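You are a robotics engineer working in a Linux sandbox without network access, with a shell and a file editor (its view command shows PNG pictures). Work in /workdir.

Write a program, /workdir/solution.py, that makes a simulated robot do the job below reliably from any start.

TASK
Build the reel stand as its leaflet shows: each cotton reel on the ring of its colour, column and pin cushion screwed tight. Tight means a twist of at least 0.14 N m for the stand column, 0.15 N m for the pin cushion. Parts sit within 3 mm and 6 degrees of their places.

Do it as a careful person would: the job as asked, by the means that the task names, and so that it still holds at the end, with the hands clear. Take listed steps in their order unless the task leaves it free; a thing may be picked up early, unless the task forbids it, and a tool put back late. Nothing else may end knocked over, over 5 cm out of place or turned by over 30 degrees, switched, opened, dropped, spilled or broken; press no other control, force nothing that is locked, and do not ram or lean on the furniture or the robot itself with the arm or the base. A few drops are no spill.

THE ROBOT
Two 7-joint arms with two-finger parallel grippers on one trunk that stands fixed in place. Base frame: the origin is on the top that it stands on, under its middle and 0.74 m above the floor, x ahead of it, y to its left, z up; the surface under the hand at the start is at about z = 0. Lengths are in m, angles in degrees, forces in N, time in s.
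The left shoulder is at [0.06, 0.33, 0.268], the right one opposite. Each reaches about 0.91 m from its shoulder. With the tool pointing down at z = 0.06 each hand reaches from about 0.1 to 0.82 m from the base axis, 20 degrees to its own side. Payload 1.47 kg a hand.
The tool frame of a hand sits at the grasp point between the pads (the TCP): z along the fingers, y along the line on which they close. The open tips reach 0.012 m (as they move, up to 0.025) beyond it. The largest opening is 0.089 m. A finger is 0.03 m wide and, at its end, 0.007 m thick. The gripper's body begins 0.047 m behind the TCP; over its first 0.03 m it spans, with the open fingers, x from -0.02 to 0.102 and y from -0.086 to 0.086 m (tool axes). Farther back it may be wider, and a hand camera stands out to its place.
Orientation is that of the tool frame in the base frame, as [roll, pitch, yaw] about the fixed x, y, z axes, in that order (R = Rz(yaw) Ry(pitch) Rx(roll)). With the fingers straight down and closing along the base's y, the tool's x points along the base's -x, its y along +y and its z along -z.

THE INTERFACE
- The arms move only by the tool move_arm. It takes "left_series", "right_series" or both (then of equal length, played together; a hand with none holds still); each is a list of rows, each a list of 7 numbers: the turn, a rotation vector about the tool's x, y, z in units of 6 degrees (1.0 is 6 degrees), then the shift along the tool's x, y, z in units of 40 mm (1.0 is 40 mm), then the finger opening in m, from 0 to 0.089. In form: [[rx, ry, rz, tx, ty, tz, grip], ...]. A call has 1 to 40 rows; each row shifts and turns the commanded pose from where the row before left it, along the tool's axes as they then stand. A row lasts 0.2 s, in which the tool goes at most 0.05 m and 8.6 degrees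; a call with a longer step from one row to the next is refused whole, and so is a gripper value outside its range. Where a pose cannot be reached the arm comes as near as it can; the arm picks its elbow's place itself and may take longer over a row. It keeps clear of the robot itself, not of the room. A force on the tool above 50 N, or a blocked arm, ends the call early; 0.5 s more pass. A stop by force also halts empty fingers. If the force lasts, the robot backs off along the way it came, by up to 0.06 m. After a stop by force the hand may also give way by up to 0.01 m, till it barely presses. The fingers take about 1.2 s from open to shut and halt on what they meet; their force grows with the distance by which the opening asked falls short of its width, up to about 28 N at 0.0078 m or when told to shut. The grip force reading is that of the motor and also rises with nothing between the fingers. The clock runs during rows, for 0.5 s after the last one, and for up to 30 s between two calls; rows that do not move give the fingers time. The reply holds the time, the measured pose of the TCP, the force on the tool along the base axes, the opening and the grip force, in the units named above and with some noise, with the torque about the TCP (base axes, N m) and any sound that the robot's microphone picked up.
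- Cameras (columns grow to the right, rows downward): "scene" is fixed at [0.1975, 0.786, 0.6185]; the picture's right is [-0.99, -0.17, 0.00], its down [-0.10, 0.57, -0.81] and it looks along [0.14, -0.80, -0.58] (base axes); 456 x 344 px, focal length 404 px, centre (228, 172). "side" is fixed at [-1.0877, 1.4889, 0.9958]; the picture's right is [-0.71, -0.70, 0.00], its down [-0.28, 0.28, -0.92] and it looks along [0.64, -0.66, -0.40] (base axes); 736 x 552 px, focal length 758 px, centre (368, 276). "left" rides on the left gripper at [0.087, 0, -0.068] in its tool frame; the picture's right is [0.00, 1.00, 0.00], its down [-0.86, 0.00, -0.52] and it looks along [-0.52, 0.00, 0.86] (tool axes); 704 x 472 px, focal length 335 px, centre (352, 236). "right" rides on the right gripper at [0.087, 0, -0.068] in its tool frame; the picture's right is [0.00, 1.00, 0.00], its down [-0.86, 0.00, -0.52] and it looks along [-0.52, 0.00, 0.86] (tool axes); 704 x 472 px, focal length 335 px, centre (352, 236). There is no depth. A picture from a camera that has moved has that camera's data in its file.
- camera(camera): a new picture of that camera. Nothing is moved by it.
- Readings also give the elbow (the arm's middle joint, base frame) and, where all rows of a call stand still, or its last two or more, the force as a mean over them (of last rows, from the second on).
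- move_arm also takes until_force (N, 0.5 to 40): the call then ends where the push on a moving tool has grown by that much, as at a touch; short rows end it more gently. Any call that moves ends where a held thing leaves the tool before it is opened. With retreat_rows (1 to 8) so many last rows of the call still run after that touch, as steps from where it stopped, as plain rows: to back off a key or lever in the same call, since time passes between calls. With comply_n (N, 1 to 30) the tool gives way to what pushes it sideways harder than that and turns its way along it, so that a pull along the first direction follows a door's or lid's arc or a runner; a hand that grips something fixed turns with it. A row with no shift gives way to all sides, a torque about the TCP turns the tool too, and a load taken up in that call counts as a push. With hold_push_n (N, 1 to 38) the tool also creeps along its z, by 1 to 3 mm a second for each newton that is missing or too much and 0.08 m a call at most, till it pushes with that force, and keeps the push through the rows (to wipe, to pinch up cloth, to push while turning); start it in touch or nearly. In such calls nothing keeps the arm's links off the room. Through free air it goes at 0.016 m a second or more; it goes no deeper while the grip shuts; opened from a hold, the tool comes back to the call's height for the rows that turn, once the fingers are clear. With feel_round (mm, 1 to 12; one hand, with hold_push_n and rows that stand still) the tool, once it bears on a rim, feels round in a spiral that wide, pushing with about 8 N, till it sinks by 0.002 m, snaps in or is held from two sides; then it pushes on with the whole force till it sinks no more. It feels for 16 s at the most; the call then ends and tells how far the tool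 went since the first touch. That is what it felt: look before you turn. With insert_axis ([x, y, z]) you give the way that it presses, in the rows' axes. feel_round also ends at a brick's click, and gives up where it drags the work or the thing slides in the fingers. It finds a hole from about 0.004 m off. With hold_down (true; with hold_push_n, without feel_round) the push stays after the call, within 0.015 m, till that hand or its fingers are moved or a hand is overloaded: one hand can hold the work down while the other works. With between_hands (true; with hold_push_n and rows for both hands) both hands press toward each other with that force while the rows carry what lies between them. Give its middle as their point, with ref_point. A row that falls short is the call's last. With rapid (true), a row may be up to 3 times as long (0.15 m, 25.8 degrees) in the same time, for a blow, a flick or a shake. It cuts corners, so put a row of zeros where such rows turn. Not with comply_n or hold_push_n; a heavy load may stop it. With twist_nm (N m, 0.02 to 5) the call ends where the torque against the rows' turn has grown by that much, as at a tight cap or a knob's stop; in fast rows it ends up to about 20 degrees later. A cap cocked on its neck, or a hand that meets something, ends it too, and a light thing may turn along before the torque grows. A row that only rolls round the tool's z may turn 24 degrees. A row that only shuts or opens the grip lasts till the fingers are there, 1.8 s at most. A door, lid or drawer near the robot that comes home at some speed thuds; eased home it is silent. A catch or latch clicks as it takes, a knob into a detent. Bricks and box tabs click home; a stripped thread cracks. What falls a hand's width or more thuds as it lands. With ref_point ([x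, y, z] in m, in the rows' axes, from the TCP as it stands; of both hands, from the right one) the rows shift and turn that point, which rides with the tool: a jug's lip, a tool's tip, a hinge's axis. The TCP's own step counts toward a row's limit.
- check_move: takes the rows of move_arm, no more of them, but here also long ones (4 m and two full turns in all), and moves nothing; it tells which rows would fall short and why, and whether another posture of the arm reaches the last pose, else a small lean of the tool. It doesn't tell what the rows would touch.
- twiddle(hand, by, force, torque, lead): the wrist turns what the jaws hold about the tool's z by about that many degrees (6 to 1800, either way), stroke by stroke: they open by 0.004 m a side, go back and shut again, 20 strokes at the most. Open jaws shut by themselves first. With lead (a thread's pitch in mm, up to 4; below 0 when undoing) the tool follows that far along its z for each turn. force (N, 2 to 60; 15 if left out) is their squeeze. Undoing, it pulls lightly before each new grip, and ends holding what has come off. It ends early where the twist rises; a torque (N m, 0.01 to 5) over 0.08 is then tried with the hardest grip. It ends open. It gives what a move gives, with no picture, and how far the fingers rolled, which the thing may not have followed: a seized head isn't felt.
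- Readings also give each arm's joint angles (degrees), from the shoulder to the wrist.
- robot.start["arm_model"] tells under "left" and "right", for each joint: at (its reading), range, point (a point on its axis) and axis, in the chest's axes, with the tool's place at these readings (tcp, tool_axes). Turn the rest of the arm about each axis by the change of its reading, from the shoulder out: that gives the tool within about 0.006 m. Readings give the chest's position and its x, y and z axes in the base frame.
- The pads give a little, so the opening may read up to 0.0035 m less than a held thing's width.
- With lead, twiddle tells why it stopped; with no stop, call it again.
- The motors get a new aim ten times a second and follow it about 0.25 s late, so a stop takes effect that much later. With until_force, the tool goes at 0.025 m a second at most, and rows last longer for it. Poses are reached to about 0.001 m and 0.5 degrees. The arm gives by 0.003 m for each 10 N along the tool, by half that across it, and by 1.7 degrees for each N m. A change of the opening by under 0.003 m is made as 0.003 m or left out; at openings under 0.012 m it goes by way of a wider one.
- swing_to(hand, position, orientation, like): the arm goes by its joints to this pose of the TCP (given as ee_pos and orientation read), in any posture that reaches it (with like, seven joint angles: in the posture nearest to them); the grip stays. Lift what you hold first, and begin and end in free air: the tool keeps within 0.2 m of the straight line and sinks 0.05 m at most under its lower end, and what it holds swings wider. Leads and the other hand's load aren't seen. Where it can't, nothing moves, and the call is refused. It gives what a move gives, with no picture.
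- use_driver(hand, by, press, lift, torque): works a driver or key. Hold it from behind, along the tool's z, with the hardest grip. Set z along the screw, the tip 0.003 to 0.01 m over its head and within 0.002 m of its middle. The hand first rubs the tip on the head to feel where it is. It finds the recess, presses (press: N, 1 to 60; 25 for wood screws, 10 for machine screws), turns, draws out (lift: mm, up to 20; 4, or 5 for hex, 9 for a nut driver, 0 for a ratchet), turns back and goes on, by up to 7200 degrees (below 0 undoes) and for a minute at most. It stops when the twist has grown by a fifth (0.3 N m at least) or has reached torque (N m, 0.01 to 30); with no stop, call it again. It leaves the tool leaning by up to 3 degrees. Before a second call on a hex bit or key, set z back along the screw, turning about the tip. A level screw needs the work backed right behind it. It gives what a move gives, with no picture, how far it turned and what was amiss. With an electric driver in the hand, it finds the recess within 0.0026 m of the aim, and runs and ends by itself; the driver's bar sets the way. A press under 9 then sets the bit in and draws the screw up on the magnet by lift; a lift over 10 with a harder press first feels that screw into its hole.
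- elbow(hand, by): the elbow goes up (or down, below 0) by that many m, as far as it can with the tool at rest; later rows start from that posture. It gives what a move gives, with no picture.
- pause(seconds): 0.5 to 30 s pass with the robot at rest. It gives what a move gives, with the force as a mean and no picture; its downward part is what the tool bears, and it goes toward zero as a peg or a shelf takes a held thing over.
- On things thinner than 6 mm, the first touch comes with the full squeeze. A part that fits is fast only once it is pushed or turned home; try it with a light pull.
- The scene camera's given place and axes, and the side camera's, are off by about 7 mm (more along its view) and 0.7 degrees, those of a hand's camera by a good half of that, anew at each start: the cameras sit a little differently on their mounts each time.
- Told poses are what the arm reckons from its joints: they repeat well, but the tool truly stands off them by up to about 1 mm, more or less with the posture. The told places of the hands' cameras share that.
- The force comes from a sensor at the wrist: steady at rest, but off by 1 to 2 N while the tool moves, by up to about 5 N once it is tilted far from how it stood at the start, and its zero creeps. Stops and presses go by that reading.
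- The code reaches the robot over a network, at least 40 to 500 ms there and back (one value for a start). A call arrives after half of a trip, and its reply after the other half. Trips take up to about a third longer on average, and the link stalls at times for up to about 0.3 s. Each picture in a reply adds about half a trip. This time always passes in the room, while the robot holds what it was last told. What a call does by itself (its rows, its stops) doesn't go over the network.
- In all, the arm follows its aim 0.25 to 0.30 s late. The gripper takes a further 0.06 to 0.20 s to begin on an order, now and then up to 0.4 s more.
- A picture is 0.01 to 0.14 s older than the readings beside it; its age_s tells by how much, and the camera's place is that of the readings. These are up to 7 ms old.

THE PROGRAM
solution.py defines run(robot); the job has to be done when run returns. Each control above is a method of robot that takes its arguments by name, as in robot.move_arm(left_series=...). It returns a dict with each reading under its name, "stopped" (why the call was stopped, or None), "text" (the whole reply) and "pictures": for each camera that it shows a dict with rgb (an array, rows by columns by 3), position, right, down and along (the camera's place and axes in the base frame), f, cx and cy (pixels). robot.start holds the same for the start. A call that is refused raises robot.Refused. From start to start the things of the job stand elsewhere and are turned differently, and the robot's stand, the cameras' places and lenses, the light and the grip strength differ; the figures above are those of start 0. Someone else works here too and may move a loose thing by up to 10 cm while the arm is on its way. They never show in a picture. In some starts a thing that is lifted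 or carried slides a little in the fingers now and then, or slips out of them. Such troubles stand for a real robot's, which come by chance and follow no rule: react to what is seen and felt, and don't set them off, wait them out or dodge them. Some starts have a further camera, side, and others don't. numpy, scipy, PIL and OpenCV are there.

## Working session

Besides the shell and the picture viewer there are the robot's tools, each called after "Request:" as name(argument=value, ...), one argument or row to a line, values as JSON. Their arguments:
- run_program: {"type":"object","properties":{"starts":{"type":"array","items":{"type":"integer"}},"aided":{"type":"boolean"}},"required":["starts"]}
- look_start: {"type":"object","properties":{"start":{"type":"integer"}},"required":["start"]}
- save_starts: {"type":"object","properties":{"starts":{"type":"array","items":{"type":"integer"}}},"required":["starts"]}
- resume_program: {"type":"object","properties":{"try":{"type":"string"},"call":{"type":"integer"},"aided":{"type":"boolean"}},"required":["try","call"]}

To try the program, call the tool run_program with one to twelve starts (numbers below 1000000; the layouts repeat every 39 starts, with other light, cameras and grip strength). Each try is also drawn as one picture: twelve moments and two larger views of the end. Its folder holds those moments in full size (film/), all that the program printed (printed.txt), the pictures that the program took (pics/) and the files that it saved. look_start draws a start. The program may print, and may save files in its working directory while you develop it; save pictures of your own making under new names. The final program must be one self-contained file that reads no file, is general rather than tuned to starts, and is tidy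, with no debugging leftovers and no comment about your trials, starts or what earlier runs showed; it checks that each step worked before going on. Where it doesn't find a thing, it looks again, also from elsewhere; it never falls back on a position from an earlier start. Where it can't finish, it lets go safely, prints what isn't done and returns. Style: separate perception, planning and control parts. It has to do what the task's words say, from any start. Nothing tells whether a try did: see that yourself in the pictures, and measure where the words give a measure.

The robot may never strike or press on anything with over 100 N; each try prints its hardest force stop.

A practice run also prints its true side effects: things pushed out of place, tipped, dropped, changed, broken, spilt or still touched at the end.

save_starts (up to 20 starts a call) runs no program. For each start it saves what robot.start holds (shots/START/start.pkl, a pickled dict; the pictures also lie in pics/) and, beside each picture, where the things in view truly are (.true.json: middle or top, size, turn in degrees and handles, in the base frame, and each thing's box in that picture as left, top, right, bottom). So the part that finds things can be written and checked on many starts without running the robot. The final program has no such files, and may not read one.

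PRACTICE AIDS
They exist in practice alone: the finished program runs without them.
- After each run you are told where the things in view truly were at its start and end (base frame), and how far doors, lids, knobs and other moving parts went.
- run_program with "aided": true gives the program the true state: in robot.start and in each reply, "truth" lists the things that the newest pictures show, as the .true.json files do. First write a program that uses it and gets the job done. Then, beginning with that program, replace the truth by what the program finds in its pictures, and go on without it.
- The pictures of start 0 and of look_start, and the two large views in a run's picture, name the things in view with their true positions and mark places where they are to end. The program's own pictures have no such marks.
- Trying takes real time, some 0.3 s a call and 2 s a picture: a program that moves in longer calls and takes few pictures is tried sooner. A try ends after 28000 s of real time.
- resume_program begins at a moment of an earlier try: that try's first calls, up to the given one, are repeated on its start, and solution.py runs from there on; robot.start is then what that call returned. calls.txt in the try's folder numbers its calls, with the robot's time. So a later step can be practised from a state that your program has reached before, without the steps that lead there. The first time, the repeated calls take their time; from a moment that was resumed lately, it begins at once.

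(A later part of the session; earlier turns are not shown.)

```bash
cd /workdir && cat src/e2_grasp.py
```

```text
# =============================================================================
# Planning: where to look from, how to hold a part and where to put it
# =============================================================================

POINTING_DOWN = np.diag([-1.0, 1.0, -1.0])
CAMERA_SLANT = angle_between(CAMERA_MOUNT[:3, 2], UP)
HOVER = 0.06
DEPTHS = (0.014, 0.009, 0.005, 0.002)
# The heights on each kind's axis that the pads take when it is turned over, and its width there.
WAISTS = {"column": ((0.066, 0.054, 0.078), 0.029), "pin": ((0.055, 0.062), 0.008), "reel": ((0.028, 0.020), 0.0296),
          "thimble": ((0.011,), 0.0185), "dish": ((0.010, 0.015), 0.080), "cushion": ((0.039,), 0.050)}
# Further such heights, good enough to carry a part as it lies.
OTHER_HEIGHTS = {"column": (0.040, 0.025), "pin": (0.036, 0.017, 0.008), "reel": (0.012,)}
# As WAISTS for a grasp from its upper end, with how far behind the fingertips that place may lie, best first.
SHOULDERS = {"column": (0.083, 0.029, (0.019, 0.012)), "pin": (0.064, 0.008, (0.012, 0.008)),
             "reel": (0.038, 0.0296, (0.013, 0.008)), "thimble": (0.014, 0.018, (0.008, 0.005)),
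             "dish": (0.012, 0.080, (0.007, 0.004)), "cushion": (0.039, 0.050, (0.013, 0.009))}


def viewpoint(target, distance, azimuth, elevation, raised=0.0):
    """The tool pose from which the hand's camera sees the target, that many degrees above its picture's middle."""
    toward_eye = heading(azimuth) * np.cos(np.radians(elevation)) + UP * np.sin(np.radians(elevation))
    rotation = turn(UP, azimuth - 180) @ turn(EY, elevation - 90 + CAMERA_SLANT + raised) @ POINTING_DOWN
    return pose(target + distance * toward_eye - rotation @ CAMERA_MOUNT[:3, 3], rotation)


def way_up(tool):
    """The way out from a grasp: the steepest one on which the fingers stay to either side of the part."""
    return HOVER * unit(UP - tool[2, 1] * tool[:3, 1])


def pushing_tool(yaw, lean, toward):
    """A pose of the shut hand with the lowest edge of its fingertips at the origin."""
    rotation = turn(heading(toward), lean) @ turn(UP, yaw) @ POINTING_DOWN
    tips = placed(pose(rotation=rotation)[None], finger_spheres(0))[0]
    bottoms = tips[:, :3] - tips[:, 3:] * UP
    return pose(-bottoms[bottoms[:, 2] < bottoms[:, 2].min() + 0.1 * MM].mean(0), rotation)


PUSHING_TOOLS = np.array([pushing_tool(yaw, *lean) for yaw in range(0, 360, 90)
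                          for lean in [(0, 0), *grid([20, 38], range(0, 360, 45))]])


@dataclass(eq=False)
class Grasp:
    """How a part lies in the tool frame, its width there, and what counts against holding it so."""
    hold: np.ndarray
    width: float
    cost: float = 0.0
    slack: float = 0.014

    @property
    def opening(self):
        return min(self.width + self.slack, WIDE_OPEN)

    @property
    def lean(self):
        return angle_between(self.hold[:3, 2], -UP)

    def tools(self, place, rolls):
        """Tool poses round the axis of the part at a place; at roll 0 and 180 the fingers close along a level line."""
        frame = pose(place[:3, 3], axes_along(place[:3, 2], UP))
        return np.array([frame @ pose(rotation=turn(UP, roll)) @ inverse(self.hold) for roll in rolls])

    def closed(self, part, tool):
        """The grasp once the fingers have centred and squared the part."""
        middle, axis = carry(inverse(tool), part.middle), part.axis @ tool[:3, :3]
        rotation = axes_along(axis * (EY if abs(axis[1]) > 0.71 else [1, 0, 1]), self.hold[:3, 0])
        return replace(self, hold=pose(middle * [1, 0, 1] - rotation @ part.shape.middle, rotation))

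    def aligned(self, tool, place):
        """The tool pose, turned least from the given one, with which the part is at the place."""
        rotation = Rotation.align_vectors([place[:3, 2]], [tool[:3, :3] @ self.hold[:3, 2]])[0].as_matrix() @ tool[:3, :3]
        return pose(place[:3, 3] - rotation @ self.hold[:3, 3], rotation)


def grasp_at(width, height, depth, lean=0.0, forward=0.0, cost=0.0):
    """A grasp with the part's upper end toward the palm, or leaning from there toward the camera."""
    rotation = turn(EY, -lean) @ POINTING_DOWN
    pinch = np.array([forward, 0, fingertip_reach(width) - depth])
    return Grasp(pose(pinch - height * rotation[:, 2], rotation), width, cost)


def with_narrow_openings(grasps):
    return sorted(grasps + [replace(grasp, slack=0.007, cost=grasp.cost + 1) for grasp in grasps],
                  key=lambda grasp: grasp.cost)


def top_grasps(part):
    """Grasps of a standing part; what need not be screwed may be held aslant, to keep the wrist off the other arm."""
    height, width, depths = SHOULDERS[part.kind]
    leans = (0,) if FITTINGS[part.kind].thread else (0, 12, -12, 25, -25)
    return with_narrow_openings([grasp_at(width, height, depth, lean, cost=0.5 * rank + abs(lean) / 30 + bool(lean))
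                                 for rank, depth in enumerate(depths) for lean in leans])


def leaning_grasps(part, tilt, other_heights=()):
    """Grasps with which the part can be brought to the given tilt."""
    heights, width = WAISTS[part.kind]
    halfway = (part.tilt + tilt) / 2
    forwards = MM * np.array([0, -3, 3, -6, 6, -9, 9] if part.kind == "thimble" else [0, -9, 9])
    grasps = [grasp_at(width, height, depth, side * (halfway + off), forward,
                       abs(off) / 40 + 0.3 * rank + (0.014 - depth) / 0.008 + abs(forward) / 0.012)
              for rank, height in enumerate(heights + other_heights) for side in (1, -1)
              for off in (0, -8, 8, -15, 15, -30, 30, 45) for depth in DEPTHS for forward in forwards
              if max(abs(halfway + off - part.tilt), abs(halfway + off - tilt)) < 68]
    return with_narrow_openings([grasp for grasp in grasps if (
        part.shape.distance(carry(inverse(grasp.hold), PALM[:, :3])) - PALM[:, 3]).min() > 3 * MM])


def carrying_grasps(part, tilt):
    """Grasps with which a part is moved as it lies: along its side, else by its ends or askew, for the fingers to square."""
    shape, grasps = part.shape, leaning_grasps(part, tilt, OTHER_HEIGHTS.get(part.kind, ()))
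    skews = {"pin": [90], "reel": [90, 70, 110, 20, 160], "thimble": [90, 70, 110, 20, 160, 55, 125, 30, 150]}
    for skew, side, depth, forward in grid(skews.get(part.kind, []), [1, -1], DEPTHS, MM * np.array([0, -5, 5, -10, 10])):
        axis = side * heading(skew)
        width = shape.height if 45 < skew < 135 else WAISTS[part.kind][1]
        span = np.abs(axis[:2]) @ [2 * shape.radius, shape.height]
        hold = pose([forward, 0, fingertip_reach(width) - depth] - shape.height / 2 * axis, axes_along(axis, -UP))
        grasps.append(Grasp(hold, width, 1.5 + 1.5 * (skew != 90) + (0.014 - depth) / 0.008 + abs(forward) / 0.012,
                            span - width + 0.009))
    return sorted(grasps, key=lambda grasp: grasp.cost)


def next_tilt(part):
    """The tilt at which a part is set down next; one move turns it by little more than a right angle."""
    return 0 if part.tilt < 108 else 70 if part.kind == "cushion" else 90


def look_height(part):
    """How far over its seat a held part leaves the camera a view of its mate."""
    return FITTINGS[part.kind].entry + (0.09 if part.kind == "dish" else 0.025)


@dataclass(eq=False)
class Reach:
    """A tool pose at a part, the pose from which it is approached, and the posture there."""
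    tool: np.ndarray
    above: np.ndarray
    joints: np.ndarray
    cost: float


@dataclass(eq=False)
class Plan:
    """Which arm takes a part and how; tilt is that at which it is set down, or None if it goes onto the stand."""
    arm: object
    grasp: Grasp
    reach: Reach
    cost: float
    tilt: float = None
    shift: np.ndarray = None


class Planner:
    """Chooses grasps and tool poses that are free and within an arm's reach."""

    def __init__(self, space):
        self.space, self.scene = space, space.scene
        self.latest, self.failed, self.carried = [], [], []

    def note_outcome(self, worked):
        """After a setback, the latest approach and those like it count as worse."""
        self.failed += [] if worked else self.latest
        self.latest = []

    def viewpoints(self, arm, target, distance, elevations, unlike=(), ignore=()):
        """Free tool poses that show the target, with their postures; the nearest first, unlike given azimuths."""
        around, awkward = target + 0.01 * spokes(1, 1), []
        others = [thing for thing in self.scene.things(but=ignore) if thing.distance(around).min() > 0]
        azimuths = [azimuth for azimuth in range(0, 360, 30)
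                    if all(abs((azimuth - other + 180) % 360 - 180) > 55 for other in unlike)]
        for farther, lower in ((0, 0), (0.05, 0), (0.11, 0), (0.08, 15), (0.18, 10)):
            options = []
            for azimuth, rank in grid(azimuths, range(len(elevations))):
                tool = viewpoint(target, distance + farther, azimuth, elevations[rank] - lower, 4)
                if self.space.hand_gap(tool, arm.opening)[0] > 0.018:
                    eye = carry(tool, CAMERA_MOUNT[:3, 3])
                    hidden = np.any([thing.hides(eye, around) for thing in others], 0).mean()
                    options.append((4 * hidden + 0.7 * rank + separation(arm.pose, tool)[1] / 120, azimuth, tool))
            for cost, azimuth, tool in sorted(options, key=lambda option: option[0]):
                found = cost < 4 and self.space.postures(arm, [tool])
                if found and found[1] < 1:
                    yield tool, found[0][0], azimuth
                elif found and found[1] < 4:
                    awkward.append((tool, found[0][0], azimuth))
        yield from awkward

    def over_floor(self, tools, grasp):
        tips = placed(tools, np.vstack([finger_spheres(grasp.width), finger_spheres(grasp.opening)]))
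        return (tips[..., 2] - tips[..., 3] - self.scene.floor(tips[..., :3], tips[..., 3:] + 1.5 * MM)).min(1)

    def free_tools(self, part, grasp, tools, ignore=(), way_out=way_up):
        """Those tool poses that leave the hand room at the part and on its way out: (cost, tool, tool above)."""
        ignore = [part, *ignore]
        tools = tools[(tools[:, 2, 2] < -0.35) & (self.over_floor(tools, grasp) > 0.8 * MM)]
        gaps = np.full(len(tools), 1.0)
        for share, opening in ((0, grasp.opening), (0, grasp.width), (0.15, grasp.opening), (0.35, grasp.opening),
                               (0.65, grasp.opening), (1, grasp.opening), (1, WIDE_OPEN)):
            if not len(tools):
                return []
            raised = [shifted(tool, share * way_out(tool)) for tool in tools]
            gaps = np.minimum(gaps, self.space.hand_gap(raised, opening, ignore, floor=False) - 4 * MM * (share == 1))
            tools, gaps = tools[gaps > 0.5 * MM], gaps[gaps > 0.5 * MM]
        if not len(tools):
            return []
        sight = spheres(np.linspace(CAMERA_MOUNT[:3, 3], carry(grasp.hold, part.shape.middle), 12)[:-3], 14 * MM)
        blocked = np.any([self.space.room_gap(placed(np.array([shifted(tool, rise * UP) for tool in tools]), sight),
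                                              ignore, floor=False) < 0 for rise in (0.02, HOVER)], 0)
        return [(grasp.cost + (max(0, 0.01 - gap) / 0.005) ** 2 + 2 * hidden, tool, shifted(tool, way_out(tool)))
                for gap, hidden, tool in zip(gaps, blocked, tools)]

    def reach(self, arm, options, most=6):
        """The best of the options that the arm can reach; those like an earlier failure count as worse."""
        def price(option):
            cost, tool, _ = option
            offsets = [separation(tool, failed) for other, failed in self.failed if other is arm]
            return cost + separation(arm.pose, tool)[1] / 500 \
                + sum(1.0 + 1.5 * (angle < 25) for distance, angle in offsets if distance < 0.04)

        reaches = []
        for cost, (_, tool, above) in sorted(zip(map(price, options), options), key=lambda each: each[0]):
            if reaches and min(each.cost for each in reaches) < cost + (0.3 if len(reaches) < most else 2.5):
                break
            found = self.space.postures(arm, [above, tool])
            if found:
                reaches.append(Reach(tool, above, found[0][0], cost + found[1]))
        return min(reaches, key=lambda each: each.cost, default=None)

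    def picks(self, part, grasp):
        rolls = range(0, 360, 15) if part.tilt < 25 or part.tilt > 155 else (0, 180, -15, 15, 165, 195, -30, 30, 150, 210)
        options = self.free_tools(part, grasp, grasp.tools(part.pose, rolls))
        return [(cost + 4 * abs(tool[2, 1]), tool, above) for cost, tool, above in options]

    def to_seat(self, arm, part, grasp):
        seat, stand = self.scene.seat(part), self.scene.stand()
        top = max(other.at(other.shape.height)[2] for other in stand)
        away = max(look_height(part), top + 0.02 - seat[2, 3]) * seat[:3, 2]
        mates = [other for other in stand if np.linalg.norm((other.pose - seat)[:2, 3]) < 0.02]
        tight = replace(grasp, slack=0.007)
        return self.reach(arm, self.free_tools(part, tight, grasp.tools(seat, range(0, 360, 15)), mates, lambda _: away))

    def settings(self, part, grasp, place):
        """The ways to set a part down at a place. The thimble is so low that the fingers may touch the board first."""
        tools = grasp.tools(place, range(0, 360, 20) if place[2, 2] > 0.9 else (0, 180))
        lift = np.clip(MM - self.over_floor(tools, grasp).max(), 0, 8 * MM if part.kind == "thimble" else 0)
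        tools[:, 2, 3] += lift
        return [(cost + lift / 0.004, tool, above)
                for cost, tool, above in self.free_tools(part, replace(grasp, slack=0.014), tools)]

    def to_floor(self, arm, part, grasp, places):
        """The first of the places at which the part can be set down with ease, else the least awkward one."""
        reaches = []
        for reach in filter(None, (self.reach(arm, self.settings(part, grasp, place), most=3) for place in places)):
            reaches.append(reach)
            if reach.cost < grasp.cost + 4:
                break
        return min(reaches, key=lambda reach: reach.cost, default=None)

    def free_spots(self, part):
        """Level spots on the board; first those near the part that are roomy and well away from the robot."""
        half = BOARD_SIZE[:2] / 2 - 0.05
        spots = carry(self.scene.board.pose, grid(np.arange(-half[0], half[0], 0.015),
                                                  np.arange(-half[1], half[1], 0.015), [BOARD_SIZE[2]]))
        room = np.min([thing.distance(spots + height * UP) - 0.2 * height
                       for thing in self.scene.things(but=[part]) for height in (0.012, 0.1)], 0)
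        from_robot = self.space.stand_gap(spheres(spots + 0.09 * UP, 0)[:, None])
        cost = np.maximum(0, 0.08 - room) / 0.015 + np.maximum(0, 0.21 - from_robot) / 0.025 \
            + np.linalg.norm((spots - part.middle)[:, :2], axis=1) / 0.25
        chosen = []
        for index in np.argsort(cost):
            if room[index] > part.shape.radius + 0.008 and all(np.linalg.norm(spots[index] - spot) > 0.06 for spot in chosen):
                chosen.append(spots[index])
        return chosen[:4]

    def places(self, part, tilt):
        """Poses in which to set the part down; if it lies, first those from which it is easy to stand up."""
        if not tilt:
            return [pose(spot) for spot in self.free_spots(part)]
        (height, *_), width = WAISTS[part.kind]

        def trouble(place):
            tools = np.concatenate([grasp_at(width, height, -0.01, lean).tools(place, (0, 180)) for lean in (-45, 45)])
            gaps = self.space.hand_gap(tools, width + 0.014, [part], floor=False) - (tools[:, 2, 2] > -0.4)
            found = [self.space.postures(arm, [tools[gaps.argmax()]]) for arm in self.space.arms.values()]
            return (max(0, 0.02 - gaps.max()) / 0.01) ** 2 + min(each[1] if each else 9 for each in found)

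        if part.kind == "pin":
            ledges = sorted(self.ledges(part), key=lambda place: trouble(place) + separation(place, part.pose)[0] / 0.3)
            return list(islice((place for place in ledges[:12] if self.seating_from(part, place)), 4))
        return sorted((rest_pose(part.shape, self.scene, spot, azimuth, tilt) for spot in self.free_spots(part)[:3]
                       for azimuth in range(0, 360, 45)), key=trouble)[:10]

    def ledges(self, pin):
        """Free poses across the board's edge: a lying pin can be taken aslant only by an end that stands out."""
        scene = self.scene
        spots = carry(scene.board.pose, border(rectangle(*(BOARD_SIZE[:2] / 2 - 0.011), 0), 9))
        azimuths = np.repeat([-90, 0, 90, 180], 9) + bearing(scene.board.pose[:3, 0])
        places = [rest_pose(pin.shape, scene, spot, azimuth, 90) for spot, azimuth in zip(spots, azimuths)]
        return [place for place in places if min(
            thing.distance(carry(place, grid([0], [0], [0, 0.036, 0.072]))).min() for thing in scene.things(but=[pin])) > 0.025]

    def seating_from(self, pin, place):
        """The plan by which the pin would get to its seat if it lay at the place."""
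        actual, pin.pose = pin.pose, place
        plan = self._best_plan(pin, leaning_grasps(pin, 0), None)
        pin.pose = actual
        return plan

    def _best_plan(self, part, grasps, tilt, patience=30):
        best, places = None, None if tilt is None else self.places(part, tilt)

        @cache
        def picks(grasp):
            options = self.picks(part, grasp)
            return options if options and (tilt is None or any(self.settings(part, grasp, place) for place in places)) else []

        for arm in sorted(self.space.arms.values(), key=lambda arm: np.linalg.norm(arm.pose[:3, 3] - part.middle)):
            handicap, found, missed = 0.4 * arm.parked, 0, 0
            for grasp in grasps:
                if found == 4 or missed == patience or (best and best.cost < 2 * grasp.cost + handicap + 0.6):
                    break
                options = picks(grasp)
                pick = self.reach(arm, options)
                place = pick and (self.to_seat(arm, part, grasp) if tilt is None else self.to_floor(arm, part, grasp, places))
                found, missed = found + bool(place), missed + bool(options and not pick)
                if place and (not best or pick.cost + place.cost + handicap < best.cost):
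                    best = Plan(arm, grasp, pick, pick.cost + place.cost + handicap, tilt)
        return best or (self._best_plan(part, grasps, tilt, 200) if patience < min(200, len(grasps)) else None)

    def _turning_plan(self, part, tilt):
        """Of a lying part that is alike at both ends, the end that suits better becomes the upper one."""
        ways = [part.pose]
        if part.kind in ("pin", "reel") and abs(part.tilt - 90) < 18:
            ways.append(centred(part.shape, part.middle, -part.axis))
        plans = []
        for part.pose in ways:
            plans.append(self._best_plan(part, leaning_grasps(part, tilt or 0), tilt))
        plan, part.pose = min(zip(plans, ways), key=lambda each: each[0].cost if each[0] else np.inf)
        return plan

    def plan(self, part):
        """Onto the stand if the part can well be taken as it must be held there, else to a better place on the board."""
        plan = self._best_plan(part, top_grasps(part), None) if part.tilt < 25 else None
        if not plan and part.kind == "pin":
            plan = self._turning_plan(part, None)
        if plan and plan.reach.cost < 5:
            return plan
        move = self.plan_move(part) if part.tilt > 25 or self.carried.count(part) < 2 else None
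        if not move or (plan and plan.reach.cost < move.reach.cost + 1.5):
            return plan
        self.carried += [part] * (abs(move.tilt - part.tilt) < 25)
        return move

    def plan_move(self, part):
        """Turn the part toward upright; where that is too cramped, first take it to an open place as it lies."""
        turning = None if part.kind == "pin" else self._turning_plan(part, next_tilt(part))
        if part.tilt < 25 or (turning and (turning.cost < 6.5 or part in self.carried)):
            return turning
        tilt = 70 if part.kind == "cushion" else 90
        carrying = self._best_plan(part, carrying_grasps(part, tilt), tilt)
        return turning if not carrying or (turning and turning.cost < carrying.cost + 3.5) else carrying

    def shoves(self, part):
        """Level shifts that are free for the part and leave it more room, the best first, each with its cost."""
        scene, skin = self.scene, carry(part.pose, part.shape.rings(8, 8 * MM))
        others, runs, options = scene.things(but=[part]), np.arange(0, 0.15, 0.005), []
        for azimuth in range(0, 360, 10):
            shifts = runs[:, None] * heading(azimuth)
            points = skin + shifts[:, None]
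            gaps = np.min([thing.distance(points + 2 * MM * UP).min(1) for thing in others + [scene.board]], 0)
            fallen = scene.floor(part.middle + shifts - 0.012 * heading(azimuth)) < scene.floor(part.middle) - 0.012
            free = np.logical_and.accumulate((gaps > min(gaps[0], 0) - 1.5 * MM) & (np.cumsum(fallen) < 2))
            level = points * [1, 1, 0] + 0.02 * UP
            room = np.min([thing.distance(level).min(1) for thing in others]
                          + [self.space.stand_gap(spheres(level, 0.06).reshape(len(runs), -1, 4))], 0)
            gain = np.where(free, np.minimum(room, 0.04) - min(room[0], 0.04) - 0.08 * runs, -1)
            gain += 0.02 * (free & fallen)
            if gain.max() > 3 * MM:
                options.append((-gain.max() / 0.01, shifts[gain.argmax()]))
        return sorted(options, key=lambda option: option[0])

    def pushers(self, part, shift):
        """Free poses of the shut hand from which it moves the part: from behind or, lengthwise, by bearing on it."""
        way, backs, options = unit(shift), np.arange(0.08, -0.001, -0.001), []
        height = max(part.hull()[:, 2].min(), self.scene.board.top_under(part.middle - backs[:, None] * way, 0.02).max())
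        aims = [(0.5, -way, 3 * MM, 0.0)] + [(share, UP, -MM, 2.0) for share in (0.06, 0.28, 0.5, 0.72, 0.94)
                                             if abs(part.axis @ way) > 0.95]
        for share, side, clearance, cost in aims:
            tools = pose([*part.at(share * part.shape.height)[:2], height + 1.5 * MM], turn(UP, bearing(way))) @ PUSHING_TOOLS
            tips = placed(tools, finger_spheres(0))
            apart = (part.distance(tips[:, None, :, :3] + backs[:, None, None] * side) - tips[:, None, :, 3]).min(-1)
            tools[:, :3, 3] += backs[(apart < clearance).argmax(1), None] * side
            for tool, gap in self.free_lanes(part, tools[apart.min(1) < -2 * MM], shift):
                options.append((cost + 3 * (1 + tool[2, 2]) + 0.5 * abs(tool[:3, 0] @ way) + (max(0, 0.006 - gap) / 0.004) ** 2,
                                tool, shifted(tool, HOVER * UP)))
        return options

    def free_lanes(self, part, tools, shift):
        """Those tool poses at which the shut hand can come down, go by the shift and rise again, with their clearance."""
        gaps = np.ones(len(tools))
        stations = [(share, 0, 0) for share in np.linspace(0, 1, 8)] + list(grid([0, 1], [0.02, 0.04], [0])) \
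            + list(grid([0, 1], [HOVER], [0, WIDE_OPEN]))
        for share, rise, opening in stations:
            if len(tools):
                moved = [shifted(tool, share * shift + rise * UP) for tool in tools]
                gaps = np.minimum(gaps, self.space.hand_gap(moved, opening, [part], floor=False))
                tools, gaps = tools[gaps > 0.7 * MM], gaps[gaps > 0.7 * MM]
        return zip(tools, gaps)

    def plan_push(self, part):
        """How to shove a part that is hard to take into the open."""
        plans = []
        for cost, shift in self.shoves(part):
            if plans and min(plan.cost for plan in plans) < cost + 1.5:
                break
            options = self.pushers(part, shift)
            plans += [Plan(arm, None, reach, cost + reach.cost, shift=shift) for arm in self.space.arms.values()
                      for reach in [self.reach(arm, options)] if reach]
        return min(plans, key=lambda plan: plan.cost, default=None)

    def foot_shift(self):
        """A short, free shift after which the foot lies flat and firm; None if it does so already."""
        scene, foot = self.scene, self.scene.foot
        shifts = grid(*[np.arange(-0.046, 0.047, 0.002)] * 2, [0])
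        shifts = shifts[np.linalg.norm(shifts, axis=1) < 0.0465]
        inside = scene.inside_board(foot.at(0) + shifts)
        firmness = np.where(inside < -foot.shape.radius - 4 * MM, 0.055, np.minimum(inside, 0.055))
        length = np.linalg.norm(shifts, axis=1)
        if firmness[length.argmin()] > 0.042:
            return None
        free = np.ones(len(shifts), bool)
        for thing in scene.things(but=scene.stand()):
            room = [np.linalg.norm((foot.at(0) + share * shifts)[:, None, :2] - thing.hull()[:, :2], axis=-1).min(1)
                    - foot.shape.radius for share in (0, 0.5, 1)]
            free &= np.min(room, 0) > np.minimum(8 * MM, room[0] - MM)
        best = np.argmax(np.where(free, firmness - 0.1 * length, -1))
        return shifts[best] if firmness[best] > firmness[length.argmin()] + 8 * MM else None

    def plan_tightening(self, part):
        """How to come down round a part that is on its thread already."""
        plans = [Plan(arm, grasp, reach, reach.cost) for arm in self.space.arms.values() for grasp in top_grasps(part)[:2]
                 for reach in [self.to_seat(arm, part, grasp)] if reach]
        return min(plans, key=lambda plan: plan.cost, default=None)

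    def plan_drag(self, shift):
        """The foot is drawn by its stud, with a finger behind it."""
        foot, grasp, plans = self.scene.foot, grasp_at(0.008, FOOT_TOP + 9 * MM, 5 * MM), []
        tools = grasp.tools(foot.pose, range(0, 360, 10))
        ignore = self.scene.stand()
        options = [(cost + 2 * (1 - abs(tool[:3, 1] @ unit(shift))), tool, above)
                   for cost, tool, above in self.free_tools(foot, grasp, tools, ignore)
                   if self.space.hand_gap(shifted(tool, shift), grasp.opening, ignore, floor=False)[0] > 3 * MM]
        for arm in self.space.arms.values():
            reach = self.reach(arm, options)
            if reach:
                plans.append(Plan(arm, grasp, reach, reach.cost))
        return min(plans, key=lambda plan: plan.cost, default=None)
```

```bash
cd /workdir && cat src/f_arm.py src/g_look.py
```

```text
# =============================================================================
# Control: one arm
# =============================================================================

class Setback(Exception):
    """A step did not work out; it may be tried again."""


class Refusal(Setback):
    """The robot did not take an order."""


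class Arm:
    """Moves one arm, and keeps its readings, its commanded pose and what it holds."""

    def __init__(self, robot, name):
        self.robot, self.name = robot, name
        chest = pose(robot.start["chest position"], np.transpose(robot.start["chest axes"]))
        self.kinematics = Kinematics(robot.start["arm_model"][name], chest)
        self.camera = Camera()
        self.grip = WIDE_OPEN
        self.load, self.grasp = None, None
        self._read(robot.start)
        self.aim = self.pose
        self.waiting = self.joints
        self.trail = deque(maxlen=12)

    def _read(self, reply):
        def value(key):
            return np.array(reply[f"{self.name}_{key}"], float)

        self.reply, self.stopped = reply, reply["stopped"]
        self.pose = pose(value("ee_pos"), Rotation.from_euler("xyz", value("orientation"), degrees=True).as_matrix())
        self.joints = np.radians(value("joint angles"))
        self.opening = float(value("opening"))

    def _order(self, control, **arguments):
        try:
            self._read(control(**arguments))
        except self.robot.Refused as refusal:
            raise Refusal(f"the robot refused an order ({refusal})") from refusal

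    @property
    def holding(self):
        """Whether the fingers are as far apart as the load is wide."""
        return bool(self.load) and -4.5 * MM < self.opening - self.grasp.width < 5.5 * MM

    @property
    def parked(self):
        return np.abs(self.joints - self.waiting).max() < 0.1

    def load_spheres(self):
        return spheres(carry(self.grasp.hold, self.load.shape.rings(8)), 3 * MM)

    def _rows(self, target, step, swivel):
        distance, angle = separation(self.aim, target)
        count = int(np.ceil(max(distance / step, angle / swivel, 1e-6)))
        stations = [between(self.aim, target, k / count) for k in range(count + 1)]
        for before, after in zip(stations, stations[1:]):
            change = inverse(before) @ after
            rotvec = Rotation.from_matrix(change[:3, :3]).as_rotvec(degrees=True)
            yield [*(rotvec / 6), *(change[:3, 3] / 0.04), self.grip], after

    def move(self, target=None, step=0.02, swivel=6.0, rest=0, **options):
        """Go straight to the target, if any, then rest for some rows. False if the move was stopped."""
        rows = [] if target is None else list(self._rows(target, step, swivel))
        rows += [([0.0] * 6 + [self.grip], rows[-1][1] if rows else self.aim)] * rest
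        for first in range(0, len(rows), 40):
            batch = rows[first:first + 40]
            series = [[float(value) for value in row] for row, _ in batch]
            self._order(self.robot.move_arm, **{f"{self.name}_series": series}, **options)
            self.aim = self.pose if self.stopped or "hold_push_n" in options else batch[-1][1]
            if self.stopped:
                return False
        return True

    def glide(self, target, **options):
        """A straight move through free air that has to arrive; an offset left by an earlier push is made good."""
        for allowed in (1.3 * MM, 4 * MM):
            if not self.move(target, **options):
                raise Setback(f"a move ended early ({self.stopped})")
            distance, angle = separation(self.pose, target)
            if distance < allowed and angle < allowed / MM:
                return
            self.aim = self.pose
        raise Setback("a move fell short")

        if opening != self.grip:
            self.grip = float(np.clip(opening, 0, WIDE_OPEN))
            self.move(rest=1)

    def swing(self, target, joints):
        start, orientation = self.joints, Rotation.from_matrix(target[:3, :3]).as_euler("xyz", degrees=True)
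        self._order(self.robot.swing_to, hand=self.name, position=target[:3, 3].tolist(),
                    orientation=orientation.tolist(), like=np.degrees(joints).tolist())
        self.trail.append(start)
        self.aim = self.pose if self.stopped else target
        if self.stopped:
            raise Setback(f"a swing ended early ({self.stopped})")

    def twiddle(self, degrees, pitch, torque, squeeze):
        """Turn what is between the fingers, which end open: how far they rolled, and whether the twist stopped them."""
        self._order(self.robot.twiddle, hand=self.name, by=degrees, force=squeeze, torque=torque,
                    lead=float(np.copysign(pitch / MM, degrees)))
        self.aim, self.grip = self.pose, self.opening
        return abs(self.reply.get("fingers rolled", 0.0)), "torque asked" in (self.stopped or "")

    def pause(self, seconds=0.5):
        self._order(self.robot.pause, seconds=seconds)

    def picture(self):
        return self.robot.camera(camera=self.name)["pictures"][self.name]
# =============================================================================
# Control: getting about and looking
# =============================================================================

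PARKED = np.radians([-52, -4, 0, 112, 0, 72, 0])
SURVEY_LANES = {"right": (-0.04, -0.22, -0.40), "left": (0.04, 0.20, 0.36)}
# A sweep goes out across the lanes and back, each way with the x of the point looked at, the azimuth and the elevation.
# Its last figure widens the lanes.
SWEEPS = (((0.33, 180, 70), (0.26, 0, 65), 1.0), ((0.42, 150, 62), (0.20, -35, 72), 1.0),
          ((0.62, 180, 66), (0.12, 0, 66), 1.5), ((0.28, 215, 75), (0.34, 40, 70), 1.0))
LOOSE_PARTS = [("dish", ""), ("column", ""), ("cushion", "")] + [("reel", colour) for colour in COLOURS] + [("thimble", "")]
# The least match with which a thing counts as seen.
SEEN = {"column": 0.42, "pin": 0.43, "reel": 0.40, "thimble": 0.27, "dish": 0.50, "cushion": 0.45}
FIXTURE_SEEN = 0.4
LEVEL = 2.0


class Lookout:
    """Takes the hands about, and keeps the scene up to date from their cameras."""

    def __init__(self, robot):
        self.scene = Scene()
        self.arms = {name: Arm(robot, name) for name in HANDS}
        self.space = Space(self.scene, self.arms)
        self.planner = Planner(self.space)
        self.sweeps = 0
        self.close_ups = {}

    def travel(self, arm, tool, joints):
        """Swing to the tool pose by a free way, with the other arm out of it."""
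        other = self.space.other(arm)
        if not other.parked:
            self.park(other)
        barred = []
        while len(barred) < 4:
            way = self.space.way(arm, joints, barred)
            if way is None:
                break
            try:
                for posture in way:
                    arm.swing(tool if posture is way[-1] else arm.kinematics.tools(posture)[0], posture)
                return
            except Refusal:
                barred.append((arm.joints, posture))
        raise Setback("there is no free way for the arm")

    def go(self, arm, tool):
        found = self.space.postures(arm, [tool])
        if not found:
            raise Setback("a place is out of reach")
        self.travel(arm, tool, found[0][0])

    def park(self, arm):
        if np.abs(arm.joints - PARKED).max() > 0.3:
            self.travel(arm, arm.kinematics.tools(PARKED)[0], PARKED)
        arm.waiting = arm.joints

    def look(self, arm):
        arm.pause()
        return View(arm.picture(), arm.camera, arm.pose, arm.opening, self.space.robot_hulls(arm))

    def sweep(self):
        """Views of the whole table; each sweep takes them from other sides than the last."""
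        (out, back, width), views = SWEEPS[self.sweeps % len(SWEEPS)], []
        for name, lanes in SURVEY_LANES.items():
            arm, own = self.arms[name], []
            self.park(self.space.other(arm))
            for (x, azimuth, elevation), y in [(out, y) for y in lanes] + [(back, y) for y in lanes[::-1]]:
                with suppress(Setback):
                    self.go(arm, viewpoint(np.array([x, width * y, 0]), 0.37, azimuth, elevation))
                    own.append(self.look(arm))
            if own and not self.sweeps:
                balance_colours(arm.camera, own)
            views += own
        self.sweeps += 1
        if not views:
            raise Setback("the table cannot be seen")
        return views

    def close_views(self, arm, target, count, ignore, distance=0.17, elevations=(56, 68, 80)):
        """Views of a place from several sides."""
        views, azimuths = [], []
        for _ in range(count):
            for tool, joints, azimuth in islice(self.planner.viewpoints(arm, target, distance, elevations, azimuths, ignore), 4):
                with suppress(Setback):
                    self.travel(arm, tool, joints)
                    views.append(self.look(arm))
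                    azimuths.append(azimuth)
                    break
        return views

    def survey(self):
        """Find everything, and set each camera's mount right by the foot's rings."""
        scene, views = self.scene, self.sweep()
        scene.parts.clear()
        self.read_fixtures(views)
        scene.parts += [Part("pin", place, colour) for place, colour in zip(scene.pin_places(), COLOURS)]
        scene.parts.append(Part("peg", pose(), fitted=True))
        scene.move_foot(scene.foot.pose)
        self.calibrate(views)
        self.read_fixtures(views)
        matches = {}
        for kind, colour in LOOSE_PARTS:
            part = Part(kind, pose(), colour)
            part.pose, matches[part] = find_part(views, scene, part)
            scene.parts.append(part)
            part.lost = matches[part] < SEEN[kind] - 0.12
        for reel in scene.all("reel"):
            recolour(views, scene, reel)
        for part, match in matches.items():
            if match < SEEN[part.kind] + 0.1:
                with suppress(Setback):
                    self.locate(part)

    def calibrate(self, far=()):
        """Set each camera's mount right, and the foot's pose, by views of the foot's rings from all sides."""
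        scene = self.scene
        for arm in sorted(self.arms.values(), key=lambda arm: arm.parked):
            close = self.close_views(arm, scene.foot.at(FOOT_TOP), 4, scene.stand(), 0.19, (60, 75))
            views, mount = [view for view in far if view.camera is arm.camera] + close, arm.camera.mount
            foot = replace(scene.foot, pose=fit_outline(views, scene.foot, foot_edges, [6, 6, 6, 5, 5, 6],
                                                        (14, 10, 8, 5, 3, 2), camera=arm.camera).pose)
            rocking = 0.0 if foot.tilt < LEVEL else 0.2
            foot.pose = shifted(foot.pose, -foot.hull()[:, 2].min() * UP) if rocking else scene.levelled(foot.pose)
            foot.pose = fit_outline(views, foot, foot_edges, [3, 3, 0, rocking, rocking, 2], (8, 5, 3, 2, 2),
                                    camera=arm.camera).pose
            if len(close) < 2 or min(fit_outline([view], foot, foot_edges, [0] * 6, (2,)).support for view in close) < 0.5:
                arm.camera.mount = mount
                raise Setback("the views of the foot do not agree")
            scene.move_foot(foot.pose)

    def read_fixtures(self, views):
        scene = self.scene
        foot, foot_match = find_foot(Evidence(views))
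        evidence = Evidence(views, [foot])
        board, board_match = find_board(evidence)
        block, block_match = find_block(evidence, board)
        leaflet, leaflet_match = find_leaflet(evidence, board)
        if not scene.foot and min(foot_match, board_match, block_match, leaflet_match) < FIXTURE_SEEN:
            raise Setback("the foot, the board, the pin block or the leaflet was not found")
        scene.move_block(best_fitting(views, [scene.block, block], block_edges))
        scene.board = best_fitting(views, [scene.board, board], board_edges)
        scene.leaflet = best_fitting(views, [scene.leaflet, leaflet], leaflet_edges)
        scene.foot = scene.foot or foot
        if judge_foot(views, scene) < 0.4 and foot_match > FIXTURE_SEEN:
            scene.move_foot(self.settled(views, foot, foot_edges, scene.stand()[1:]).pose)

    def settled(self, views, foot, outline, hiding):
        """The fit of a foot that may have been moved, and may be tilted."""
        fit = fit_outline(views, foot, outline, [4, 4, 2, 4, 4, 4], (9, 5, 3, 2, 2), hiding)
        if angle_between(fit.pose[:3, 2], UP) > LEVEL and self.scene.inside_board(fit.pose[:3, 3]) < 0.02:
            return fit
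        return fit_outline(views, replace(foot, pose=self.scene.levelled(fit.pose)), outline, [2, 2, 0, 0, 0, 2], (5, 3, 2, 2), hiding)

    def read_foot(self, views, held=()):
        """Refit the stand if the views cover its place; if it is not there, search them for it. True if it has moved."""
        scene, before = self.scene, self.scene.foot.pose
        on_it, rings = scene.stand()[1:], carry(before, [ring_place(colour) for colour in COLOURS])
        if max(view.sees(rings).sum() for view in views) < 3:
            return False
        outline, hiding = stand_edges([part for part in on_it if part.kind == "column"]), on_it + list(held)
        fit = fit_outline(views, scene.foot, outline, [2, 2, 0, 0, 0, 2], (9, 5, 3, 2, 2), hiding)
        if fit.support < 0.45:
            scene.move_foot(find_foot(Evidence(views, held), area_round(scene.foot.middle, 0.2))[0].pose)
            fit = self.settled(views, scene.foot, outline, hiding)
        if fit.support < 0.45 or fit.count < 25:
            scene.move_foot(before)
            raise Setback("the foot is not to be seen")
        scene.move_foot(fit.pose)
        return separation(before, fit.pose)[0] > 6 * MM or separation(before, fit.pose)[1] > 6

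    def views_round(self, thing):
        """Views of a large thing from several sides; none if there are not two at least."""
        target = thing.pose[:3, 3] + FOOT_TOP * UP
        for arm in self.arms_near(target):
            views = self.close_views(arm, target, 3, self.scene.stand(), 0.24, (60, 72))
            if len(views) > 1:
                return views
        return []

    def look_at_foot(self):
        views = self.views_round(self.scene.foot)
        if not views:
            raise Setback("the foot cannot be looked at")
        self.read_foot(views)
        return views

    def arms_near(self, point):
        """The arms, the one better placed for the point first."""
        def cost(arm):
            distance = np.linalg.norm((arm.kinematics.shoulder - point)[:2])
            return max(0.24 - distance, distance - 0.5, 0) + 0.05 * arm.parked

        return sorted(self.arms.values(), key=cost)

    def margin(self, part, place, match):
        """By how much a match is better than is needed; a pin stands out little from its block."""
        return match - SEEN[part.kind] + 0.12 * self.scene.stored(replace(part, pose=place, lost=False))

    def inspect(self, part):
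        """Look closely, from two sides, round where the part was. True if it is there."""
        scene, views = self.scene, []
        for arm in self.arms_near(part.middle):
            views += self.close_views(arm, part.middle, 2 - len(views), [part])
        if not views:
            return False
        loose = find_part(views, scene, part, area_round(part.middle, 0.15), [part.middle])
        on_mate = find_on_mates(views, scene, part)
        place, match = on_mate if self.margin(part, *on_mate) > self.margin(part, *loose) - 0.03 else loose
        if self.margin(part, place, match) < 0:
            return False
        moved = np.linalg.norm(carry(place, part.shape.middle) - part.middle) > 0.04
        part.pose, part.lost, self.close_ups = straightened(scene, replace(part, pose=place)), False, {part: views}
        if moved:
            return self.inspect(part)
        if part.kind == "reel":
            recolour(views, scene, part)
        self.refresh(views, [other for other in scene.loose() if other is not part
                             and np.linalg.norm(other.middle - part.middle) < 0.13], 0.12)
        return True

    def refresh(self, views, parts, reach):
        """Find again, within reach of where they were, those of the parts that the views do not bear out."""
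        for part in parts:
            if judge(views, part, self.scene.things(but=[part])) < SEEN[part.kind] + 0.05:
                place, match = find_part(views, self.scene, part, area_round(part.middle, reach), [part.middle])
                if match > SEEN[part.kind] + 0.08:
                    part.pose, part.lost = place, False

    def locate(self, part):
        """Find a part that is not on the stand: where it was, else anywhere on the table, else on other things."""
        if not part.lost and self.inspect(part):
            return
        part.lost, views = True, self.sweep()
        self.read_fixtures(views)
        self.refresh(views, self.scene.loose(), 0.3)
        for place, match in sorted([find_part(views, self.scene, part, WIDE_AREA), find_on_mates(views, self.scene, part)],
                                   key=lambda found: -self.margin(part, *found)):
            if self.margin(part, place, match) > -0.1:
                part.pose = place
                if self.inspect(part):
                    return
        self.search_holders(part)

    def search_holders(self, part):
        """Look closely at the things on which a fallen part can lodge."""
        scene, finds = self.scene, [(part.pose, 0.0, [])]
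        dishes = [other for other in scene.loose() if other.kind == "dish"]
        for holder in [scene.foot, scene.block] + dishes:
            views = self.views_round(holder)
            if views:
                finds.append((*find_lodged(views, scene, part, holder), views))
        place, match, views = max(finds, key=lambda found: found[1])
        if match < SEEN[part.kind]:
            raise Setback("it was not found")
        part.pose, part.lost, self.close_ups = place, False, {part: views}

    def confirm(self, arm, part):
        """A last look from above the part, just before the hand goes down to it."""
        scene, view = self.scene, self.look(arm)
        others = scene.things(but=[part])
        trial, _ = polished(self.close_ups.get(part, []) + [view], part, part.pose, others, (2, 2, 2, 3, 3, 0))
        _, match = polished([view], trial, trial.pose, others, (0.7, 0.7, 0.7, 1, 1, 0))
        if self.margin(part, part.pose, match) < -0.06:
            raise Setback("it is not where it was")
        part.pose = straightened(scene, trial)

    def read_load(self, arm):
        """See how the held part lies in the fingers."""
        part, view = arm.load, self.look(arm)
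        if not arm.holding:
            raise Setback("it slipped out of the fingers")
        hold, match = find_in_hand(view, part, arm.grasp.hold)
        if match < SEEN[part.kind] - 0.25:
            raise Setback("it has turned in the fingers")
        if match > SEEN[part.kind] - 0.15:
            arm.grasp = replace(arm.grasp, hold=hold)
        part.pose = arm.pose @ arm.grasp.hold
        return view

    def read_bearing(self, arm):
        """The same while the part bears on the rim of its mate, and where that is."""
        part, view = arm.load, self.look(arm)
        part.pose = arm.pose @ arm.grasp.hold
        with suppress(Setback):
            self.read_foot([view], [part])
        hold, match = find_on_rim(view, part, arm.grasp.hold, self.scene.seat(part, FITTINGS[part.kind].entry)[2, 3])
        if match > SEEN[part.kind] - 0.15:
            arm.grasp = replace(arm.grasp, hold=hold)
        part.pose = arm.pose @ arm.grasp.hold

    def is_home(self, views, part):
        """Whether the views show the part in its seat."""
        place, match = find_on_mates(views, self.scene, part)
        offset = carry(inverse(self.scene.seat(part)), carry(place, part.shape.middle)) - part.shape.middle
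        return match > SEEN[part.kind] - 0.08 and np.abs(offset).max() < 2.8 * MM \
            and angle_between(place[:3, 2], self.scene.foot.axis) < 6
```

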